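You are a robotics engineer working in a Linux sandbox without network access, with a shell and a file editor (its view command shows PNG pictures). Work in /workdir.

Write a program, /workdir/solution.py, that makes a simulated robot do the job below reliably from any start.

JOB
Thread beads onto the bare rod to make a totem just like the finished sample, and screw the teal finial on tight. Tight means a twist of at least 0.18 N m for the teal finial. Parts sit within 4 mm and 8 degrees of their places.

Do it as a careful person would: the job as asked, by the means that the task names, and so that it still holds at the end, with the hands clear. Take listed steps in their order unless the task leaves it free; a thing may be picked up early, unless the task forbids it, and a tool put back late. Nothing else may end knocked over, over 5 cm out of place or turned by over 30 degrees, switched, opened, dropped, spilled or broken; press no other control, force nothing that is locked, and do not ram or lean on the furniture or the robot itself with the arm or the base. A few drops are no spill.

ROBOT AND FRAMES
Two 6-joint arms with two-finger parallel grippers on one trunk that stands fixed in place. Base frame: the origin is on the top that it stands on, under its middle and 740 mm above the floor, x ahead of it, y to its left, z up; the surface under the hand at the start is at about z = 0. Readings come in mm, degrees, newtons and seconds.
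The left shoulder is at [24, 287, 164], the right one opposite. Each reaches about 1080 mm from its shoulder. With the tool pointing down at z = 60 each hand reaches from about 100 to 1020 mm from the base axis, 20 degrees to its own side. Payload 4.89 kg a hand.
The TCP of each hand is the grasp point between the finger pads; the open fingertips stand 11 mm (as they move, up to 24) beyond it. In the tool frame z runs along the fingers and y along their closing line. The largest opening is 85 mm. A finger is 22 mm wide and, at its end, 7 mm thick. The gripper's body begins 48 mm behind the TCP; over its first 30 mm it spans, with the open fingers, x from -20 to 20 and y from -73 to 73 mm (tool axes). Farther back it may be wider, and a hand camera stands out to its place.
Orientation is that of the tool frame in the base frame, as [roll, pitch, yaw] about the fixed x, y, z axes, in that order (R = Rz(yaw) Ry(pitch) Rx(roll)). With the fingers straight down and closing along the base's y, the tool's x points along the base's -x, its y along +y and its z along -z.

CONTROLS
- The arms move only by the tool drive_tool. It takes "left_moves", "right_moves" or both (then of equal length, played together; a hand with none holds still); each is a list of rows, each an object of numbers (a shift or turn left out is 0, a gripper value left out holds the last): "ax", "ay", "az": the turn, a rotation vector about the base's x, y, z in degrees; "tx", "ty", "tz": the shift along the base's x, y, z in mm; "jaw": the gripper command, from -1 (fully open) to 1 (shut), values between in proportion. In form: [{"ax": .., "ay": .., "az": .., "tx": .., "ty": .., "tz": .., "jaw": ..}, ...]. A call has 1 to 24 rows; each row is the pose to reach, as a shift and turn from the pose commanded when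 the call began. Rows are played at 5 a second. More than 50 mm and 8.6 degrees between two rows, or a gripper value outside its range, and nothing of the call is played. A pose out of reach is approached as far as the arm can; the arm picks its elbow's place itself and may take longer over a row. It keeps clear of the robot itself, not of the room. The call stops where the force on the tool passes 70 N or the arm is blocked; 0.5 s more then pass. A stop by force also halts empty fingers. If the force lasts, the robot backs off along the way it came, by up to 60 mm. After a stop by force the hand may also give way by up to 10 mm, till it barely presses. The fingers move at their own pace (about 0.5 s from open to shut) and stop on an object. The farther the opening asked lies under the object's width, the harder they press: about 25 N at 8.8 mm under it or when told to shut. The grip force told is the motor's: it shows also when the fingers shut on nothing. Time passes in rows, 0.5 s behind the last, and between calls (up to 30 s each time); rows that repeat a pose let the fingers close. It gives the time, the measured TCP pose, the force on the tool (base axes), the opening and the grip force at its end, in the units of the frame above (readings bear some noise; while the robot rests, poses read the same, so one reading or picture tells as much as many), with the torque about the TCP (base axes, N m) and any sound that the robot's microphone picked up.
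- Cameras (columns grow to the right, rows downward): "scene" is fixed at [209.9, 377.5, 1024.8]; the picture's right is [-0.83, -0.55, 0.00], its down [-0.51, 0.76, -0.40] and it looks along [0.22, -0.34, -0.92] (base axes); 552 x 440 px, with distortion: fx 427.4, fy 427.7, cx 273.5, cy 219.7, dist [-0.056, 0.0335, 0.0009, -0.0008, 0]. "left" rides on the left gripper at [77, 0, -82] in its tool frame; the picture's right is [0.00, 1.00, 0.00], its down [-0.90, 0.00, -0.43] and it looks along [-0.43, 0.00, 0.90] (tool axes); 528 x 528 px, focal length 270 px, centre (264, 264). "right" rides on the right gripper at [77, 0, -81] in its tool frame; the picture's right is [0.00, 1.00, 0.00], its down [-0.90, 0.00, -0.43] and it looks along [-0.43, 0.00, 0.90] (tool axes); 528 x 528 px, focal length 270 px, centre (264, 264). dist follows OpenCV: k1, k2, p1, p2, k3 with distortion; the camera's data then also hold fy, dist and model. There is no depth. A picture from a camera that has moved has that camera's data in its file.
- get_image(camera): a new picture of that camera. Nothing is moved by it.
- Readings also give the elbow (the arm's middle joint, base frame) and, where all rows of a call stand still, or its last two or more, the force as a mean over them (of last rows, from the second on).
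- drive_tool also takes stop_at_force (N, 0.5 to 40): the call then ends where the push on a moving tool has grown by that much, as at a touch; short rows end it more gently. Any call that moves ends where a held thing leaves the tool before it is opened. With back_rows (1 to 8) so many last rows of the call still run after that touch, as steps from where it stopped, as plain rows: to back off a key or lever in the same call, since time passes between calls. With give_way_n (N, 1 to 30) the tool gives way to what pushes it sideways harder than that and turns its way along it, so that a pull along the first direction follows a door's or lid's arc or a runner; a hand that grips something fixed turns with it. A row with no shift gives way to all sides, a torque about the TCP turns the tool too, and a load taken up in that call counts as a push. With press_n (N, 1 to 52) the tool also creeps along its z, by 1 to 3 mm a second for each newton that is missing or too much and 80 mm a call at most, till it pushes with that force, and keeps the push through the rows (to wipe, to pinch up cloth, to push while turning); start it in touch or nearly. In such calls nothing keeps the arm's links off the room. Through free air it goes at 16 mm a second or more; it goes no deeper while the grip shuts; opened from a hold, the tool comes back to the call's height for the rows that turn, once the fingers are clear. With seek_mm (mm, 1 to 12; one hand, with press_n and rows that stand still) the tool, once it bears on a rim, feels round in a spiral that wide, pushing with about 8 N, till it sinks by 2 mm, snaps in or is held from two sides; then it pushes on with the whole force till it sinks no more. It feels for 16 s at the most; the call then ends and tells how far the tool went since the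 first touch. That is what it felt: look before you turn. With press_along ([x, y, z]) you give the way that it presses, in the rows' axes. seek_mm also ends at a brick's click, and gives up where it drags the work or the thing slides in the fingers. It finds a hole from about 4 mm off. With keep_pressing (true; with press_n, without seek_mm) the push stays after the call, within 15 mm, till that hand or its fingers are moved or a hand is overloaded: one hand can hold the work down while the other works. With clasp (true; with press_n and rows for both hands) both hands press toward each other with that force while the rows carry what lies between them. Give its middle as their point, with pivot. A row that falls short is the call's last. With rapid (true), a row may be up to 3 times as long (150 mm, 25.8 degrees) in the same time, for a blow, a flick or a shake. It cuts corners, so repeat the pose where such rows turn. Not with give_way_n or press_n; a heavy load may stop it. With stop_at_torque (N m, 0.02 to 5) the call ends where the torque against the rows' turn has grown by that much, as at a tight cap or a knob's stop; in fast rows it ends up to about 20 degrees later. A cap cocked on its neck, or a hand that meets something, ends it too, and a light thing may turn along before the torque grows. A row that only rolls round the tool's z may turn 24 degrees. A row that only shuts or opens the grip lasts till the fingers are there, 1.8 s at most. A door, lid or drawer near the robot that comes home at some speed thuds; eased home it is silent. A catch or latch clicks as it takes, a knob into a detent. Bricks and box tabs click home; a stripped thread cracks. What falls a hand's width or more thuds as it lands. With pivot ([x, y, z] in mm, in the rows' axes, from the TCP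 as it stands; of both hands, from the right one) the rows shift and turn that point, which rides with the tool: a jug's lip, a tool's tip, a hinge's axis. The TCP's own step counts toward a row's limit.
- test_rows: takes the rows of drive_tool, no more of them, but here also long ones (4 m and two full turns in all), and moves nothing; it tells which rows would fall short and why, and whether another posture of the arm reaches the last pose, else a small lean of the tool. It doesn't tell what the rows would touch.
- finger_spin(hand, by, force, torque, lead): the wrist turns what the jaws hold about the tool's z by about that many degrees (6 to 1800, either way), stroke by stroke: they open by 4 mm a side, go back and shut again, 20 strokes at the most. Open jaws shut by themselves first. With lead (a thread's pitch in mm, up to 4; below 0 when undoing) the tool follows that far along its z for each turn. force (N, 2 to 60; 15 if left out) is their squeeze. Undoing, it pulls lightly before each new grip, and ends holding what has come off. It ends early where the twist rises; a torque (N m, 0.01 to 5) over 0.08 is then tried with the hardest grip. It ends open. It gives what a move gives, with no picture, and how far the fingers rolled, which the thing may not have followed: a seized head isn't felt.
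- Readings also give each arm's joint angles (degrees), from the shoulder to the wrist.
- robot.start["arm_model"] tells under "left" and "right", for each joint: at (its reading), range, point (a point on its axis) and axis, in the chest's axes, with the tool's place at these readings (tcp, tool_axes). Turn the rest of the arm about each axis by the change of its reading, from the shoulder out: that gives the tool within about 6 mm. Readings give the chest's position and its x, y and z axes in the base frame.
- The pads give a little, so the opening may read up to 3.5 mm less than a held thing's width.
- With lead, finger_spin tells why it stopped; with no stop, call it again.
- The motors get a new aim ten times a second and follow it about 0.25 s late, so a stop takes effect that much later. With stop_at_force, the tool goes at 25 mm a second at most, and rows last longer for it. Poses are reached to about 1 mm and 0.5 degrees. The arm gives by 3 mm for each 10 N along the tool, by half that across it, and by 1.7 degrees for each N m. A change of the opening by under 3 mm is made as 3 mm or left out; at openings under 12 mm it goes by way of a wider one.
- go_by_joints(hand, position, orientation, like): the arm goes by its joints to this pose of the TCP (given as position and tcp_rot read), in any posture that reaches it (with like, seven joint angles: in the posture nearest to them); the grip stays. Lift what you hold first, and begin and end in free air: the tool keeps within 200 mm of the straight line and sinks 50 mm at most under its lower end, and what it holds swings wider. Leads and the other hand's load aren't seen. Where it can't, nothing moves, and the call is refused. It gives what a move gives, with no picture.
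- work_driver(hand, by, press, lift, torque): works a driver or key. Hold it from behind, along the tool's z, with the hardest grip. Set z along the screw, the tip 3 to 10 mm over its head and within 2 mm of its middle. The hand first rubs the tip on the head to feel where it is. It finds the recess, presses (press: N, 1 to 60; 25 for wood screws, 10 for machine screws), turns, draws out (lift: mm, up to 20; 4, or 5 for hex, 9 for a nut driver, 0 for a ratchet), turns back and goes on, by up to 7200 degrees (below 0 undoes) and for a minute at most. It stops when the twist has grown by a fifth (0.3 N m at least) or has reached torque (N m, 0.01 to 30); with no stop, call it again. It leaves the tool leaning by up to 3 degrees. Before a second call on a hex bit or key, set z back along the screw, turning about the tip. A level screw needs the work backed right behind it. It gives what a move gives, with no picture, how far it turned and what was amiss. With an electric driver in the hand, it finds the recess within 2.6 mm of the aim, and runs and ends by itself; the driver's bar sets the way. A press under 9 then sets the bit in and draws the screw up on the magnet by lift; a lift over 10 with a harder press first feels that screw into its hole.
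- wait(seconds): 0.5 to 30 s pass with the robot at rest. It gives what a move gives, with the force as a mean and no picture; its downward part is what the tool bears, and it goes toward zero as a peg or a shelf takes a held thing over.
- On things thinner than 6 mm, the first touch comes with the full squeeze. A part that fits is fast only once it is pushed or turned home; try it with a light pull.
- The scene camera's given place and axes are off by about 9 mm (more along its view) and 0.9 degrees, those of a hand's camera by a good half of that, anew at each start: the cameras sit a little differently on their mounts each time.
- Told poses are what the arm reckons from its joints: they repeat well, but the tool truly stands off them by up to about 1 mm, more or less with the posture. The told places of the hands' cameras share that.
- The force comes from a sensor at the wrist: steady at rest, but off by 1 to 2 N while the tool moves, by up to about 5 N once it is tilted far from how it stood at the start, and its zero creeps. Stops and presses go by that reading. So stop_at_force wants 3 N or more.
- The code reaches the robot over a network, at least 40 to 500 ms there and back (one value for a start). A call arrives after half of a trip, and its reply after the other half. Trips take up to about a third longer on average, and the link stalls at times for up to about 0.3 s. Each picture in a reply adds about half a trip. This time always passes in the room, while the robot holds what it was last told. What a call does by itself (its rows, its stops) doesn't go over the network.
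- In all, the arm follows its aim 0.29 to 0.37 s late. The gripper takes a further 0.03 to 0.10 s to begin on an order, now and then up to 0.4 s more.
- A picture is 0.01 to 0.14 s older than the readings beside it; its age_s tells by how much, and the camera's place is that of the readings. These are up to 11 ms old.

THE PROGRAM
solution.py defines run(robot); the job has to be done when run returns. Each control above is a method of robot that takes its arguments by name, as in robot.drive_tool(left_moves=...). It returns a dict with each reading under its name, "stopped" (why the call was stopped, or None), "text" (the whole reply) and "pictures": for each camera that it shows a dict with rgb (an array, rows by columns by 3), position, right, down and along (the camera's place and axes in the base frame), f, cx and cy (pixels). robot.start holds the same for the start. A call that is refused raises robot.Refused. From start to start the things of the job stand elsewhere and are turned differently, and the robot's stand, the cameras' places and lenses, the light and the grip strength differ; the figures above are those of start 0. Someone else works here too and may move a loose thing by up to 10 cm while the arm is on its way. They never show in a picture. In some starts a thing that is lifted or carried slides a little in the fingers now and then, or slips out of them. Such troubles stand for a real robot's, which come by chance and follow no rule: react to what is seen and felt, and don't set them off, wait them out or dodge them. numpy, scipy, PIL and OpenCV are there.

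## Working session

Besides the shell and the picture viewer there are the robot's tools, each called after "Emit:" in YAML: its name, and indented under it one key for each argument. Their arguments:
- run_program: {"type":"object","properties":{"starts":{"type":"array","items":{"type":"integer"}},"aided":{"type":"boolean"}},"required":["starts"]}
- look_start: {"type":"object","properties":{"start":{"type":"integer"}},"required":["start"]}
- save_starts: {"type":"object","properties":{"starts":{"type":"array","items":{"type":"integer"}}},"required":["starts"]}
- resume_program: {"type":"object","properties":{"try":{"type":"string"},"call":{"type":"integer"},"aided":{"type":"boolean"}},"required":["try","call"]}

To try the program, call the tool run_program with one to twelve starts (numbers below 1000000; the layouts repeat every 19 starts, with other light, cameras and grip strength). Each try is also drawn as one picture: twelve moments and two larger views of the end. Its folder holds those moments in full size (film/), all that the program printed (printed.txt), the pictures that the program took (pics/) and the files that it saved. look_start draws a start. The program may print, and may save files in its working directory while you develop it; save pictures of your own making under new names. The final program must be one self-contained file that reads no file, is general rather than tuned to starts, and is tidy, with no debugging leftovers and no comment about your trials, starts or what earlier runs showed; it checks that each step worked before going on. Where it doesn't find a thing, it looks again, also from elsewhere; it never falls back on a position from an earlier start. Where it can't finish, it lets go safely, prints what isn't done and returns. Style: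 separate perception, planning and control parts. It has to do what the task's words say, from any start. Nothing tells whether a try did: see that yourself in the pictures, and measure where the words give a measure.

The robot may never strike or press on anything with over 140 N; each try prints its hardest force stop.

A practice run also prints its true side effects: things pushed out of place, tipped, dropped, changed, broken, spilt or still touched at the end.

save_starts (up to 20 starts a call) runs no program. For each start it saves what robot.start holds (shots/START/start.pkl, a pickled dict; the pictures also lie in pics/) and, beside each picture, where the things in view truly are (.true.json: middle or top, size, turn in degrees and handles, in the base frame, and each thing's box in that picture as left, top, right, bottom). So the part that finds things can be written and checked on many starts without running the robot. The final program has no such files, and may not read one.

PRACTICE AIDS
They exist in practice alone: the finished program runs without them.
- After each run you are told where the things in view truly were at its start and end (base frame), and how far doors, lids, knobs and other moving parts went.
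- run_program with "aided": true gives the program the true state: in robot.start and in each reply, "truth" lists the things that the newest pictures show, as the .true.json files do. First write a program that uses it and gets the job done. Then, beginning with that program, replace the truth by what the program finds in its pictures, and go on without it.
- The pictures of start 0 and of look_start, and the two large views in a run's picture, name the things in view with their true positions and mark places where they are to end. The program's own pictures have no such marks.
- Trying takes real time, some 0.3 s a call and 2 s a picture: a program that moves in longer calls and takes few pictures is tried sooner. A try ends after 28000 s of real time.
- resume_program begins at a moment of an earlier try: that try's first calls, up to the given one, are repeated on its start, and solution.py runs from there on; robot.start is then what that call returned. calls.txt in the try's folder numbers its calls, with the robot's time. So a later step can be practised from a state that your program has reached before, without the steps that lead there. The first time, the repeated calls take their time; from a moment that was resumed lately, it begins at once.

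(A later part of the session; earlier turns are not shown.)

```bash
cd /workdir && ls && wc -l src/* && cat src/a_base.py
```

```text
__pycache__
aided_tail.py
all.txt
build.py
calib_test.py
crops.py
data_tail.py
fake.py
fin_tail.py
fin_tail2.py
final.py
lib0.py
log_tail.py
meas.py
pdev.py
pics
runs
sheet.py
shots
solution.py
src
start0
t1.py
t10.py
t11.py
t12.py
t13.py
t14.py
t15.py
t2.py
t3.py
t4.py
t5.py
t6.py
t7.py
t8.py
t9.py
t_cov.py
t_dry.py
t_kin.py
t_outline.py
t_plan.py
tmp
  247 src/a_base.py
  530 src/b_perception.py
  458 src/c_plan.py
  110 src/d_hands.py
  375 src/e_job.py
 1720 total
"""Thread beads onto the bare rod to copy the sample totem, then screw the finial on tight.

Lengths are in mm, angles in degrees and forces in N; places are in the robot's base frame.
The file has four parts: the kit and shared geometry, perception, planning and control.
"""
import heapq
import itertools
from collections import Counter
from contextlib import contextmanager, suppress
from dataclasses import dataclass, field, replace

import cv2
import numpy as np
from scipy.ndimage import binary_fill_holes, distance_transform_edt, median_filter
from scipy.optimize import least_squares, linear_sum_assignment
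from scipy.spatial.distance import cdist
from scipy.spatial.transform import Rotation

# =====================================================================================
# The kit and shared geometry
# =====================================================================================

UP = np.array([0.0, 0.0, 1.0])
SIDES = ("left", "right")


@dataclass(frozen=True)
class Shape:
    """A turned part: its outline as (radius, height) corners and the height to grip it at."""
    name: str
    outline: tuple
    grip_height: float
    reversible: bool = True

    @property
    def radius(self):
        return max(r for r, _ in self.outline)

    @property
    def height(self):
        return self.outline[-1][1]


DISC = Shape("disc", ((14.0, 0), (26.9, 0.8), (28.2, 3.3), (28.2, 11.7), (26.9, 14.2), (14.0, 15)), 7.5)
RING = Shape("ring", ((17.3, 0), (19.8, 2.4), (19.8, 11.6), (17.3, 14)), 7.0)
DRUM = Shape("drum", ((13.4, 0), (15.2, 1.7), (15.2, 22.3), (13.4, 24)), 12.0)
BALL = Shape("ball", ((13.0, 0), (18.1, 3.5), (19.6, 8.6), (19.6, 19.4), (18.1, 24.5), (13.0, 28)), 14.0)
CONE = Shape("cone", ((21.7, 0), (24.8, 2.4), (24.8, 10.5), (12.0, 24)), 5.5, False)
FINIAL = Shape("finial", ((12.4, 0), (16.0, 5.9), (16.0, 20.8), (12.6, 30.4), (1.1, 47)), 15.5, False)
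FOOT = Shape("foot", ((58.0, 0), (60.0, 2.0), (60.0, 14.0), (26.0, 32)), 0.0, False)
BEAD_SHAPES = (DISC, RING, DRUM, BALL, CONE)
HOLE_RADIUS = 5.2
ROD_RADIUS = 3.9
ROD_HEIGHT = 286.0
BOARD_SIZE = np.array([320.0, 740.0, 12.0])
FINIAL_COLOUR = "teal"
FULL_OPENING = 85.0
PAD_HALF_WIDTH = 11.0
LENS = np.array([77.0, 0.0, -82.0])


def unit(v):
    return v / np.linalg.norm(v, axis=-1, keepdims=True)


def turn(rotation_vector):
    """The matrix (or matrices) of a rotation vector in degrees."""
    return Rotation.from_rotvec(rotation_vector, degrees=True).as_matrix()


def turn_between(start, end):
    """The rotation vector that takes one frame to another."""
    return Rotation.from_matrix(end @ np.swapaxes(start, -1, -2)).as_rotvec(degrees=True)


def angle_between(a, b):
    return np.degrees(np.arccos(np.clip(np.sum(unit(a) * unit(b), axis=-1), -1, 1)))


def shortest_turn(a, b):
    """The smallest rotation that takes direction a to direction b."""
    return Rotation.align_vectors([b], [a])[0].as_matrix()


def cross_axes(axis):
    """Two directions square to an axis; the first points as far down as it can."""
    first = axis * axis[2] - UP
    first = unit(first) if np.linalg.norm(first) > 1e-3 else np.array([1.0, 0.0, 0.0])
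    first = unit(first - axis * (first @ axis))
    return first, np.cross(axis, first)


def heading(degrees):
    """The level direction (or directions) at an angle from the base's x."""
    angle = np.radians(degrees)
    return np.stack([np.cos(angle), np.sin(angle), np.zeros_like(angle)], axis=-1)


def grid(*values):
    return np.array(list(itertools.product(*values)), dtype=float)


def fingertip(opening):
    """How far the fingertips stand beyond the TCP; the fingers swing on 57 mm links."""
    return np.sqrt(57.15 ** 2 - (opening / 2 - 5.0) ** 2) - 32.1


def hand_outline(opening):
    """Points on the hand in the tool frame, each with the distance it has to keep."""
    tip, half = fingertip(opening), opening / 2
    rim = heading(np.arange(0, 360, 30)) * 38 - 99 * UP
    mirrored = [
        (grid((-11, 0, 11), (half, half + 7), (tip,)), 0.6),
        (grid((-11, 0, 11), (half, half + 13), (tip - 7, tip - 18, tip - 32)), 1.5),
        (grid((-15, 0, 15), (half + 14, half + 32), (tip - 44,)), 3.0),
        (grid((-20, 20), (half + 12,), (tip - 52,)), 3.0),
        (grid((-14, 14), (half / 2 + 52,), (tip / 2 - 56,)), 4.0),
        (grid((-20, 20), (48, 71), (-70, -98)), 4.0),
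        (grid((-20, 0, 20), (8, 26), (-48,)), 3.0),
    ]
    groups = mirrored + [(points * [1, -1, 1], keep) for points, keep in mirrored] + [
        (grid((-54,), (-17, -8, 0, 8, 17), (-81, -118)), 4.0),
        (np.array([(x, y, z) for x, z in ((89, -82), (99, -103), (65, -94)) for y in (-14, 0, 14)]), 4.0),
        (rim, 4.0),
        (grid((0,), (0,), np.arange(-125, -276, -25)), 48.0),
    ]
    return (np.concatenate([points for points, _ in groups]),
            np.concatenate([np.full(len(points), keep) for points, keep in groups]))


@dataclass(frozen=True, eq=False)
class Pose:
    """A place and a frame, whose columns are its axes."""
    place: np.ndarray
    frame: np.ndarray

    def shifted(self, shift):
        return Pose(self.place + shift, self.frame)


@dataclass(eq=False)
class Part:
    """A bead, the finial or a foot; its axis runs from its underside to its top."""
    colour: str
    shape: Shape
    centre: np.ndarray
    axis: np.ndarray

    @property
    def kind(self):
        return self.colour, self.shape

    @property
    def name(self):
        return f"{self.colour} {self.shape.name}"

    @property
    def tilt(self):
        return float(angle_between(self.axis, UP))

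    def at_height(self, height):
        return self.centre + self.axis * (height - self.shape.height / 2)

    def circle(self, radius, height, count):
        first, second = cross_axes(self.axis)
        ring = heading(np.arange(count) * 360.0 / count)
        return self.at_height(height) + radius * (ring[:, :1] * first + ring[:, 1:2] * second)

    def surface(self, count=48):
        return np.concatenate([self.circle(r, h, count) for r, h in self.shape.outline])

    def relative_to(self, pose):
        return replace(self, centre=(self.centre - pose.place) @ pose.frame, axis=self.axis @ pose.frame)

    def carried_by(self, pose):
        return replace(self, centre=pose.place + pose.frame @ self.centre, axis=pose.frame @ self.axis)


def standing(colour, shape, place, level):
    """A part that stands upright on a surface at the given level."""
    return Part(colour, shape, np.array([place[0], place[1], level + shape.height / 2]), UP)


@dataclass
class Board:
    centre: np.ndarray
    yaw: float

    def beyond_edges(self, points):
        """How far points lie outside the two pairs of edges, seen from above."""
        axes = heading(np.array([self.yaw, self.yaw + 90.0]))[:, :2]
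        return np.abs((points[..., :2] - self.centre) @ axes.T) - BOARD_SIZE[:2] / 2

    def level(self, points):
        """The height of what lies under points: the board or the table."""
        return np.where(self.beyond_edges(points).max(axis=-1) < 0, BOARD_SIZE[2], 0.0)

    def distance(self, points):
        """The signed distance from points to the board and the table."""
        edges = self.beyond_edges(points)
        x, y, z = edges[..., 0], edges[..., 1], points[..., 2] - BOARD_SIZE[2]
        outside = np.sqrt(np.maximum(x, 0) ** 2 + np.maximum(y, 0) ** 2 + np.maximum(z, 0) ** 2)
        return np.minimum(outside + np.minimum(np.maximum(np.maximum(x, y), z), 0), points[..., 2])


@dataclass
class Heaps:
    """Soft clutter on the table, as a map of how far each cell lies inside it."""
    corner: np.ndarray
    step: float
    depth: np.ndarray

    def distance(self, points):
        """About how far points are from the heaps, taken as steep mounds."""
        cells = np.clip(np.rint((points[..., :2] - self.corner) / self.step), 0, np.subtract(self.depth.shape, 1))
        inside, z = self.depth[cells[..., 0].astype(int), cells[..., 1].astype(int)], points[..., 2]
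        return np.maximum(np.maximum(-inside, (z - 20 - 1.5 * inside) / 1.8), z - 135)


@dataclass
class Scene:
    """What is known of the table."""
    board: Board = None
    foot: Part = None
    sample: Part = None
    heaps: Heaps = None
    loose: list = field(default_factory=list)
    stack: list = field(default_factory=list)

    @property
    def rod_tip(self):
        return self.foot.at_height(ROD_HEIGHT)

    @property
    def stack_top(self):
        return self.foot.at_height(FOOT.height + sum(shape.height for _, shape in self.stack))

    def threaded(self):
        """The beads on the rod, as parts."""
        levels = self.foot.at_height(FOOT.height)[2] + np.cumsum([0] + [s.height for _, s in self.stack])
        return [standing(*kind, self.foot.centre, level) for kind, level in zip(self.stack, levels)]


class Trouble(Exception):
    """A step did not work; the message says what was seen or felt."""
```

```bash
cd /workdir && cat src/c_plan.py
```

```text
# =====================================================================================
# Planning: kinematics, clearance, grasps and routes
# =====================================================================================

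GRIP_SLACK = 13.0
HOVER = 60.0
ABOVE_ROD = 7.0
BACK_OFF = 65.0
TALLEST = 365.0
THREADING_LEANS = (39, 44, 48, -52, -57)
SHIFTING_LEANS = (25, 0, 12, 39, 44, 48, -20, -40, -52, -57, -61)
# Where the left hand looks at the table from, as x, y, heading and lean; the right hand mirrors it.
SURVEY = ((400, 400, 0, -12), (440, 380, 80, -15), (480, 200, 20, -30), (400, 30, 0, -12),
          (330, 130, -20, -28), (370, 230, -85, -12), (360, 220, 0, 12))
SURVEY_SHIFTS = ((0, 0, 0, 0), (-25, 30, 15, 0), (25, -20, -12, -5))
SURVEY_HEIGHT = 430.0


def tool_frames(axis, forward, lean):
    """Tool frames that come down on an axis, leaning toward forward with the camera underneath."""
    angle = np.radians(np.asarray(lean, dtype=float))[..., None]
    z = -axis * np.cos(angle) + forward * np.sin(angle)
    x = -forward * np.cos(angle) - axis * np.sin(angle)
    return np.stack([x, np.cross(z, x), z], axis=-1)


def segment_distance(points, start, end):
    """Distances from n sets of points to n line segments."""
    along = (end - start)[:, None]
    offset = points - start[:, None]
    share = np.clip(np.sum(offset * along, axis=-1) / np.sum(along * along, axis=-1), 0, 1)
    return np.linalg.norm(offset - share[..., None] * along, axis=-1)


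def cylinder_distance(points, cylinders):
    """The signed distance from points to the nearest of the cylinders (start, end, radius)."""
    flat = points.reshape(-1, 3).astype(np.float32)
    nearest = np.full(len(flat), 1e3, dtype=np.float32)
    for start, end, radius in cylinders:
        near = np.flatnonzero(flat[:, 2] < max(start[2], end[2]) + radius + 110)
        offset = flat[near] - np.float32((start + end) / 2)
        along = offset @ np.float32(unit(end - start))
        side = np.sqrt(np.maximum(np.einsum("ij,ij->i", offset, offset) - along ** 2, 0)) - radius
        cap = np.abs(along) - np.float32(np.linalg.norm(end - start) / 2)
        distance = np.hypot(np.maximum(side, 0), np.maximum(cap, 0)) + np.minimum(np.maximum(side, cap), 0)
        nearest[near] = np.minimum(nearest[near], distance)
    return nearest.reshape(points.shape[:-1])


def cylinder_round(part, margin):
    return part.at_height(0), part.at_height(part.shape.height), part.shape.radius + margin


class NoRoute(Trouble):
    """No clear way to a pose was found."""


class Arm:
    """Closed-form kinematics of one six-joint arm in its elbow-up posture."""
    UPPER, FORE, WRIST, TOOL = 425.0, 392.0, 100.0, 242.0
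    UPPER_OFFSET, FORE_OFFSET, WRIST_OFFSET = 138.0, 7.0, 134.0
    MOVING = [0, 1, 3, 4, 5, 6]

    def __init__(self, model, chest):
        self.base = np.array(model["point"][0]) + chest
        self.mirror = np.sign(model["axis"][0][2])
        self.limits = np.array(model["range"])[self.MOVING] + [6.0, -6.0]
        self.limits[4] = 24.0, 156.0

    def skeleton(self, joints):
        """The arm's joint centres, its TCP and its tool frame, for n sets of joint angles."""
        q = np.radians(joints).T[..., None]
        out = heading(self.mirror * joints[:, 0])
        inward = self.mirror * np.cross(UP, out)

        def raised(angle):
            return out * np.sin(angle) + UP * np.cos(angle)

        shoulder = self.base + self.UPPER_OFFSET * inward
        upper_end = shoulder + self.UPPER * raised(q[1])
        elbow = upper_end - (self.UPPER_OFFSET - self.FORE_OFFSET) * inward
        fore_end = elbow + self.FORE * raised(q[1] + q[2])
        bend = fore_end + (self.WRIST_OFFSET - self.FORE_OFFSET) * inward
        link = raised(np.pi / 2 + q[1] + q[2] - q[3])
        wrist = bend + self.WRIST * link
        z = raised(np.pi + q[1] + q[2] - q[3]) * np.sin(q[4]) + inward * np.cos(q[4])
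        x = -link * np.cos(q[5]) - self.mirror * np.cross(z, link) * np.sin(q[5])
        return dict(shoulder=shoulder, upper_end=upper_end, elbow=elbow, fore_end=fore_end, bend=bend,
                    wrist=wrist, tcp=wrist + self.TOOL * z, frame=np.stack([x, np.cross(z, x), z], axis=-1))

    def pose(self, joints):
        bones = self.skeleton(joints[None])
        return Pose(bones["tcp"][0], bones["frame"][0])

    def solve(self, places, frames):
        """Joint angles for n poses, and which of them lie well within reach."""
        x, z = frames[..., 0], frames[..., 2]
        wrist = places - self.TOOL * z - self.base
        offset = self.WRIST_OFFSET / np.hypot(wrist[:, 0], wrist[:, 1])
        bearing = np.degrees(np.arctan2(wrist[:, 1], wrist[:, 0]) - self.mirror * np.arcsin(np.minimum(offset, 1)))
        out = heading(bearing)
        left = np.cross(UP, out)
        link = unit(np.cross(z, left) + 1e-9)
        reach = wrist - self.WRIST * link
        radial, rise = np.sum(reach * out, axis=1), reach[:, 2]
        bent = (radial ** 2 + rise ** 2 - self.UPPER ** 2 - self.FORE ** 2) / (2 * self.UPPER * self.FORE)
        elbow = np.arccos(np.clip(bent, -1, 1))
        lift = np.arctan2(radial, rise) - np.arctan2(self.FORE * np.sin(elbow), self.UPPER + self.FORE * np.cos(elbow))
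        pitch = np.pi / 2 + lift + elbow - np.arctan2(np.sum(link * out, axis=1), link[:, 2])
        swing = np.arccos(np.clip(self.mirror * np.sum(z * left, axis=1), -1, 1))
        roll = self.mirror * np.arctan2(np.sum(np.cross(x, link) * z, axis=1), -np.sum(link * x, axis=1))
        joints = np.column_stack([self.mirror * bearing, np.degrees([lift, elbow, pitch, swing, roll]).T])
        joints[:, 3] = (joints[:, 3] + 76) % 360 - 76
        inside = np.all((joints >= self.limits[:, 0]) & (joints <= self.limits[:, 1]), axis=1)
        return joints, inside & (offset < 0.75) & (bent < 0.94)

    def links(self, bones):
        """The links from the base to the wrist as (starts, ends, radius)."""
        base = np.broadcast_to(self.base, bones["tcp"].shape)
        inward = unit(bones["shoulder"] - base)
        return [(base * [1, 1, 0], base, 75.0),
                (base, bones["shoulder"] + 20 * inward, 64.0),
                (bones["shoulder"], bones["upper_end"], 56.0),
                (bones["upper_end"] + 20 * inward, bones["elbow"], 60.0),
                (bones["elbow"], bones["fore_end"], 42.0),
                (bones["fore_end"] - 28 * inward, bones["bend"], 43.0),
                (bones["bend"] - 28 * unit(bones["wrist"] - bones["bend"]), bones["wrist"], 43.0)]


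@dataclass(eq=False)
class Grasp:
    """Where a hand shuts on a part, and how the part then lies in the tool frame."""
    side: str
    pose: Pose
    held: Part
    opening: float
    merit: float


class Planner:
    """Chooses poses and routes that keep clear of the scene and of the robot itself."""
    MAST = [(np.array([-160.0, 0, 65]), np.array([72.0, 0, 65]), 54.0),
            (np.array([0.0, 0, 0]), np.array([0.0, 0, 60]), 54.0),
            (np.array([0.0, 0, 100]), np.array([-160.0, 0, 850]), 28.0)]
    LINK_MARGIN = 10.0
    SELF_MARGIN = 16.0
    TRAVEL_MARGIN = 14.0
    MOST_CHECKS = 1200

    def __init__(self, start, scene, joints):
        self.arms = {side: Arm(start["arm_model"][side], start["chest position"]) for side in SIDES}
        self.scene = scene
        self.joints = joints
        self.resting = joints
        self.random = np.random.default_rng(0)

    def rest_pose(self, side):
        outward = -self.arms[side].mirror
        return Pose(np.array([380.0, outward * 430, 470]), tool_frames(UP, heading(-outward * 15), 0))

    # ---- clearance

    def things(self, without=None):
        """What stands on the table, as cylinders."""
        scene = self.scene
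        if scene.heaps is None:
            return [(np.array([530.0, y, 0]), np.array([530.0, y, TALLEST]), 290.0) for y in range(-400, 401, 200)]
        foot, sample = scene.foot, scene.sample.centre * [1, 1, 0]
        cylinders = [(foot.at_height(0), foot.at_height(20), FOOT.radius + 2),
                     (foot.at_height(0), foot.at_height(27), 48.0),
                     (foot.at_height(0), foot.at_height(FOOT.height), 36.0),
                     (foot.at_height(0), scene.rod_tip, ROD_RADIUS),
                     (sample, sample + 70 * UP, 102.0),
                     (sample, sample + TALLEST * UP, 38.0)]
        cylinders += [cylinder_round(bead, 1.0) for bead in scene.threaded()]
        cylinders += [cylinder_round(part, 2.5) for part in scene.loose if part is not without]
        return cylinders + self.MAST

    def other_arm(self, side):
        """The other arm in its resting place, as cylinders."""
        other = SIDES[1 - SIDES.index(side)]
        arm = self.arms[other]
        bones = arm.skeleton(self.resting[other][None])
        links = arm.links(bones) + [(bones["wrist"], bones["tcp"], 50.0)]
        cylinders = [(a[0] - r * unit(b[0] - a[0]), b[0] + r * unit(b[0] - a[0]), r + 20) for a, b, r in links]
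        z = bones["frame"][0, :, 2]
        return cylinders + [(bones["tcp"][0] - 130 * z, bones["tcp"][0] + 40 * z, 115.0)]

    def clearance(self, side, joints, opening, held=None, without=None):
        """Spare room to the ground and to everything else, for n sets of joint angles."""
        arm = self.arms[side]
        bones = arm.skeleton(joints)
        outline, keep = hand_outline(opening)
        if held is not None:
            surface = held.surface(8)
            outline, keep = np.concatenate([outline, surface]), np.append(keep, np.zeros(len(surface)))
        hand = bones["tcp"][:, None] + outline @ bones["frame"].transpose(0, 2, 1)
        links = arm.links(bones)
        own = [segment_distance(hand, a, b) - keep - r for a, b, r in links[:3] + links[4:5]]
        points, keeps = [hand], [keep]
        for (a, b, radius), count in zip(links[2:], (9, 4, 13, 6, 5)):
            points.append(a[:, None] + np.linspace(0, 1, count)[:, None] * (b - a)[:, None])
            keeps.append(np.full(count, radius + self.LINK_MARGIN))
        wrist = np.concatenate(points[-2:], axis=1)
        own += [segment_distance(wrist, a, b) - links[-1][2] - r for a, b, r in links[:3]]
        points, keep = np.concatenate(points, axis=1), np.concatenate(keeps)
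        room = cylinder_distance(points, self.things(without) + self.other_arm(side)) - keep
        if self.scene.heaps is not None:
            wall = self.scene.sample.centre[0] + 75 - points[..., 0]
            room = np.minimum(room, np.minimum(wall, self.scene.heaps.distance(points)) - keep)
        ground = points[..., 2] if self.scene.board is None else self.scene.board.distance(points)
        own_room = np.concatenate(own, axis=1).min(axis=1) - self.SELF_MARGIN
        return (ground - keep).min(axis=1), np.minimum(room.min(axis=1), own_room)

    def sweep(self, side, places, frames, shifts, opening, without=None):
        """For n poses, each visited at the given shifts: its joints and its least room (or -inf)."""
        arm, count = self.arms[side], len(places)
        room, first = np.full(count, np.inf), None
        for shift in shifts:
            joints, reached = arm.solve(places + shift, frames)
            first = joints if first is None else first
            room[~reached | (np.abs(joints[:, 5] - first[:, 5]) > 90)] = -np.inf
            alive = np.flatnonzero(room >= 0)
            if len(alive):
                ground, things = self.clearance(side, joints[alive], opening, without=without)
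                room[alive] = np.minimum(room[alive], np.where((ground >= 0) & (things >= 0), things, -np.inf))
        return first, room

    def strain(self, side, joints):
        """A cost for long joint travel and for awkward postures."""
        travel = np.abs(joints - self.joints[side]) @ [1.0, 1.0, 0.5, 0.4, 0.6, 0.5]
        awkward = (np.maximum(np.abs(joints[:, 4] - 90) - 35, 0) + np.maximum(joints[:, 2] - 135, 0)
                   + np.maximum(60 - joints[:, 2], 0) + 0.3 * np.maximum(np.abs(joints[:, 5]) - 140, 0)
                   + 0.7 * np.maximum(joints[:, 0] - 35, 0))
        return travel / 110 + awkward / 6

    # ---- routes

    def leg(self, side, start, end, step):
        """Joint angles from start to end, spaced so that the hand moves about one step each time."""
        probe = self.arms[side].skeleton(np.linspace(start, end, 9))
        length = np.linalg.norm(np.diff(probe["tcp"], axis=0), axis=1).max() * 8
        angle = np.linalg.norm(turn_between(probe["frame"][:-1], probe["frame"][1:]), axis=1).max() * 8
        return np.linspace(start, end, int(np.ceil(max(length / step, angle / (step * 0.175), 1))) + 1)

    def route(self, side, goal, opening, held=None, without=None):
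        """The corners, as joint angles, of a clear route from where the arm is to a pose."""
        arm, start = self.arms[side], self.joints[side]
        end = arm.solve(goal.place[None], goal.frame[None])[0][0]

        def room(joints):
            return np.minimum(*self.clearance(side, joints, opening, held, without))

        def is_clear(a, b):
            steps = self.leg(side, nodes[a], nodes[b], 12.0)
            gained = np.arange(len(steps)) * 3.0 - 1
            needed = np.minimum(np.minimum(spare[a] + gained, spare[b] + gained[::-1]), self.TRAVEL_MARGIN)
            return all(np.all(room(steps[some]) >= needed[some]) for some in (np.s_[len(steps) // 8::5], np.s_[:]))

        nodes = np.concatenate([[start, end], self.stopovers(side, start), self.stopovers(side, end),
                                self.hubs(side, start, end)])
        spare = room(nodes)
        usable = np.flatnonzero((spare > self.TRAVEL_MARGIN) | (np.arange(len(nodes)) < 2))
        nodes, spare = nodes[usable], spare[usable]
        lengths = self.travel(side, nodes)
        queue, came_from = [(0.0, lengths[0, 1], 0, 1)], {0: None}
        queue += [(lengths[0, b] + 1.5 * lengths[b, 1], lengths[0, b], 0, b) for b in range(2, len(nodes))]
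        heapq.heapify(queue)
        checks = 0
        while queue and 1 not in came_from and checks < self.MOST_CHECKS:
            _, cost, a, b = heapq.heappop(queue)
            if b in came_from:
                continue
            checks += 1
            if is_clear(a, b):
                came_from[b] = a
                for c in set(range(len(nodes))) - set(came_from):
                    onward = cost + lengths[b, c]
                    heapq.heappush(queue, (0.0 if c == 1 else onward + 1.5 * lengths[c, 1], onward, b, c))
        if 1 not in came_from:
            raise NoRoute(f"no clear route for the {side} hand")
        corners = [1]
        while corners[-1] != 0:
            corners.append(came_from[corners[-1]])
        return nodes[corners[::-1]]

    def stopovers(self, side, joints):
        """Joint angles for poses above and behind a given one."""
        arm = self.arms[side]
        pose = arm.pose(joints)
        back = -pose.frame[:, 2] * [1, 1, 0]
        back = unit(back) if np.linalg.norm(back) > 0.2 else unit((arm.base - pose.place) * [1, 1, 0])
        rises = [rise for rise in (40, 110, 220, 330, 420) if pose.place[2] + rise < 520]
        shifts = [60 * back, 120 * back + 30 * UP] + [rise * UP + away * back for rise in rises for away in (0, 80)]
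        places = pose.place + np.array(shifts)
        found, reached = arm.solve(places, np.broadcast_to(pose.frame, (len(places), 3, 3)))
        return found[reached]

    def hubs(self, side, start, end):
        """Scattered postures with the hand high up and pointing roughly down."""
        low, high = np.minimum(start, end), np.maximum(start, end)
        joints = self.random.uniform([low[0] - 15, -40, 45, 0, min(low[4], 70), low[5] - 10],
                                     [high[0] + 15, 30, 125, 0, max(high[4], 110), high[5] + 10], (600, 6))
        joints[:, 3] = joints[:, 1] + joints[:, 2] + self.random.uniform(-45, 45, len(joints))
        limits = self.arms[side].limits
        joints = np.clip(joints, limits[:, 0], limits[:, 1])
        height = self.arms[side].skeleton(joints)["tcp"][:, 2]
        return joints[(height > 330) & (height < 560)][:120]

    def travel(self, side, joints):
        """For all pairs of postures, a measure of the way between them."""
        bones = self.arms[side].skeleton(joints)
        shift = np.linalg.norm(bones["tcp"][:, None] - bones["tcp"], axis=-1)
        return 60 + np.hypot(shift, np.linalg.norm((joints[:, None] - joints) * [4, 4, 3, 3, 4, 4], axis=-1))

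    # ---- places to look from

    def survey_poses(self, side, number):
        """Poses that together see the whole table; they differ from one survey to the next."""
        outward = -self.arms[side].mirror
        stations = np.add(SURVEY, SURVEY_SHIFTS[number % len(SURVEY_SHIFTS)])
        return [Pose(np.array([x, outward * y, SURVEY_HEIGHT]), tool_frames(UP, heading(outward * yaw), lean))
                for x, y, yaw, lean in stations.astype(float)]

    def viewpoints(self, target, distance, slant, unlike=()):
        """Hands and poses, best first, whose camera sees a point at a slant from the vertical."""
        yaws, scales, steeper = grid(np.arange(-180, 180, 10), (0.8, 1.0, 1.3), (0, 10, 20, 32)).T
        sight = tool_frames(UP, heading(yaws), slant - steeper)[..., 2]
        frames = tool_frames(UP, heading(yaws), slant - steeper - 18)
        eyes = target - sight * (distance * scales)[:, None]
        places = eyes - frames @ LENS
        line = target + (eyes - target)[:, None] * np.linspace(0.2, 1, 30)[:, None]
        blockers = [cylinder for cylinder in self.things() if cylinder_distance(target[None], [cylinder])[0] > 8]
        hidden = np.maximum(25 - cylinder_distance(line, blockers).min(axis=1), 0)
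        cost = 8 * np.abs(scales - 1) + steeper / 3 + hidden / 3
        for direction in unlike:
            cost += np.maximum(35 - angle_between(sight, direction), 0) / 5
        found = []
        for side in SIDES:
            joints, reached = self.arms[side].solve(places, frames)
            rows = np.flatnonzero(reached)
            room = np.minimum(*self.clearance(side, joints[rows], FULL_OPENING))
            total = cost[rows] + self.strain(side, joints[rows])
            found += [(total[i], side, Pose(places[row], frames[row]))
                      for i, row in enumerate(rows) if room[i] > self.TRAVEL_MARGIN + 6]
        return [choice[1:] for choice in sorted(found, key=lambda choice: choice[0])[:8]]

    # ---- grasps

    def threading_grasps(self, part):
        """Grasps, best first, in which a part can go straight onto the rod."""
        return self.grasps_for(part, (0,) if part.shape is FINIAL else THREADING_LEANS, self.seatings)

    def shifting_grasps(self, part):
        """Grasps, best first, in which a part can be stood upright on a free spot."""
        return self.grasps_for(part, SHIFTING_LEANS, self.set_downs)

    def grasps_for(self, part, leans, deliveries):
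        verdicts = {}
        for grasp in self.grasps(part, leans):
            hold = grasp.side, *np.round(grasp.held.axis, 1), *np.round(grasp.held.centre / 2)
            if hold not in verdicts:
                verdicts[hold] = any(deliveries(grasp.side, grasp.held, part))
            if verdicts[hold]:
                yield grasp

    def grasps(self, part, leans):
        """Clear grasps of a loose part at the given leans from its axis; the first lean is preferred."""
        found = []
        for sign in (1, -1) if part.shape.reversible else (1,):
            facing = replace(part, axis=sign * part.axis)
            first, second = cross_axes(facing.axis)
            around, lean = grid(np.arange(0, 360, 10), leans).T
            forward = heading(around)[:, :1] * first + heading(around)[:, 1:2] * second
            frames = tool_frames(facing.axis, forward, lean)
            usable = (frames[:, 2, 2] < -0.42) & (np.abs(frames[:, 2, 1]) < (0.55 if part.tilt < 45 else 0.2))
            if usable.any():
                found += self.placed_grasps(part, facing, frames[usable], np.abs(lean[usable] - leans[0]) / 12)
        return sorted(found, key=lambda grasp: -grasp.merit)

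    def placed_grasps(self, part, facing, frames, cost):
        """Sets the pads as far over the part as the ground and its underside allow."""
        width = 2 * part.shape.radius
        tip = fingertip(width)
        across, depth = grid(np.arange(-8, 8.1, 1), np.arange(2.5, 11, 0.5)).T
        offsets = np.column_stack([across, np.zeros_like(across), tip - depth])
        corners = grid((-PAD_HALF_WIDTH, 0, PAD_HALF_WIDTH), np.outer((-1, 1), (width / 2, width / 2 + 7)).ravel(), (tip,))
        grip = facing.at_height(part.shape.grip_height)
        places = grip - offsets @ frames.transpose(0, 2, 1)
        tips = places[:, :, None] + (corners @ frames.transpose(0, 2, 1))[:, None]
        free = ((self.scene.board.distance(tips).min(axis=-1) > 1.3)
                & (((tips - facing.at_height(0)) @ facing.axis).min(axis=-1) > 1.2))
        cover = np.minimum(PAD_HALF_WIDTH - np.abs(across), depth)
        best = np.argmax(np.where(free, cover + 0.05 * (depth - np.abs(across)), -1), axis=1)
        rows = np.flatnonzero(free[np.arange(len(frames)), best])
        places, frames, cover, cost = places[rows, best[rows]], frames[rows], cover[best[rows]], cost[rows]
        found = []
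        for side, slack in itertools.product(SIDES, (GRIP_SLACK, GRIP_SLACK / 2)):
            if len(rows) == 0 or (slack < GRIP_SLACK and sum(grasp.side == side for grasp in found) > 5):
                continue
            rises = np.outer((0, 12, 28, HOVER), UP)
            joints, room = self.sweep(side, places, frames, rises, width + slack, without=part)
            merit = (np.minimum(room, 14) / 2.5 + np.minimum(cover, 7) - cost - self.strain(side, joints)
                     - 4 * (slack < GRIP_SLACK) - 6 * np.abs(frames[:, 2, 1]))
            for i in np.flatnonzero(room >= 0):
                pose = Pose(places[i], frames[i])
                found.append(Grasp(side, pose, facing.relative_to(pose), width + slack, merit[i]))
        return found

    # ---- places to bring a held part to

    def deliveries(self, side, held, support, rises, without):
        """Clear tool poses, best first, that stand a held part upright on a point."""
        frames = turn(np.outer(np.arange(-180.0, 180.0, 10.0), UP)) @ shortest_turn(held.axis, UP)
        places = support - frames @ held.at_height(0)
        width = 2 * held.shape.radius
        away = -frames[:, :, 2]
        _, room = self.sweep(side, places, frames, [BACK_OFF * away * share for share in (0, 0.3, 0.6, 1)],
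                             width + GRIP_SLACK, without)
        alive = np.flatnonzero(room >= 0)
        if len(alive) == 0:
            return []
        places, frames = places[alive], frames[alive]
        joints, room = self.sweep(side, places, frames, np.outer(rises[::-1], UP), width, without)
        low_joints = self.arms[side].solve(places, frames)[0]
        spare = self.clearance(side, self.arms[side].solve(places + 14 * UP, frames)[0], width, without=without)[1]
        merit = np.minimum(spare, 6) - (self.strain(side, joints) + self.strain(side, low_joints))
        return [Pose(places[i], frames[i]) for i in np.argsort(-merit) if room[i] >= 0]

    def seatings(self, side, held, without=None):
        """Tool poses with a held bead down on the stack, reached along the rod from over its tip."""
        seat = self.scene.stack_top
        travel = self.scene.rod_tip[2] + ABOVE_ROD + 15 - seat[2]
        rises = np.linspace(0, travel, int(travel // 22) + 2)
        return self.deliveries(side, held, seat, rises, without)

    def set_downs(self, side, held, without=None):
        """Tool poses with a held part standing on a free spot of the board."""
        for spot in self.free_spots(self.arms[side].pose(self.joints[side]).place * [1, 1, 0], without):
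            yield from self.deliveries(side, held, spot, np.array([0, 25, HOVER]), without)[:2]

    def free_spots(self, near, without):
        """Roomy places on the board, best first."""
        board = self.scene.board
        local = grid(np.arange(-120, 121, 20), np.arange(-330, 331, 20), (0,))
        spots = local @ turn(board.yaw * UP).T + np.append(board.centre, BOARD_SIZE[2])
        room = np.minimum(cylinder_distance(spots + 5 * UP, self.things(without)), self.scene.heaps.distance(spots))
        tall = [np.linalg.norm(spots - foot.centre, axis=1) for foot in (self.scene.foot, self.scene.sample)]
        cramped = [np.linalg.norm((spots - arm.base)[:, :2], axis=1) for arm in self.arms.values()]
        merit = (np.minimum(room, 90) + 0.3 * np.minimum(np.minimum(*tall), 220)
                 + 0.3 * np.minimum(np.minimum(*cramped), 380) - 0.08 * np.linalg.norm(spots - near, axis=1))
        chosen = []
        for i in np.argsort(-merit):
            if room[i] > 40 and all(np.linalg.norm(spots[i] - spot) > 70 for spot in chosen):
                chosen.append(spots[i])
        return chosen[:5]
```

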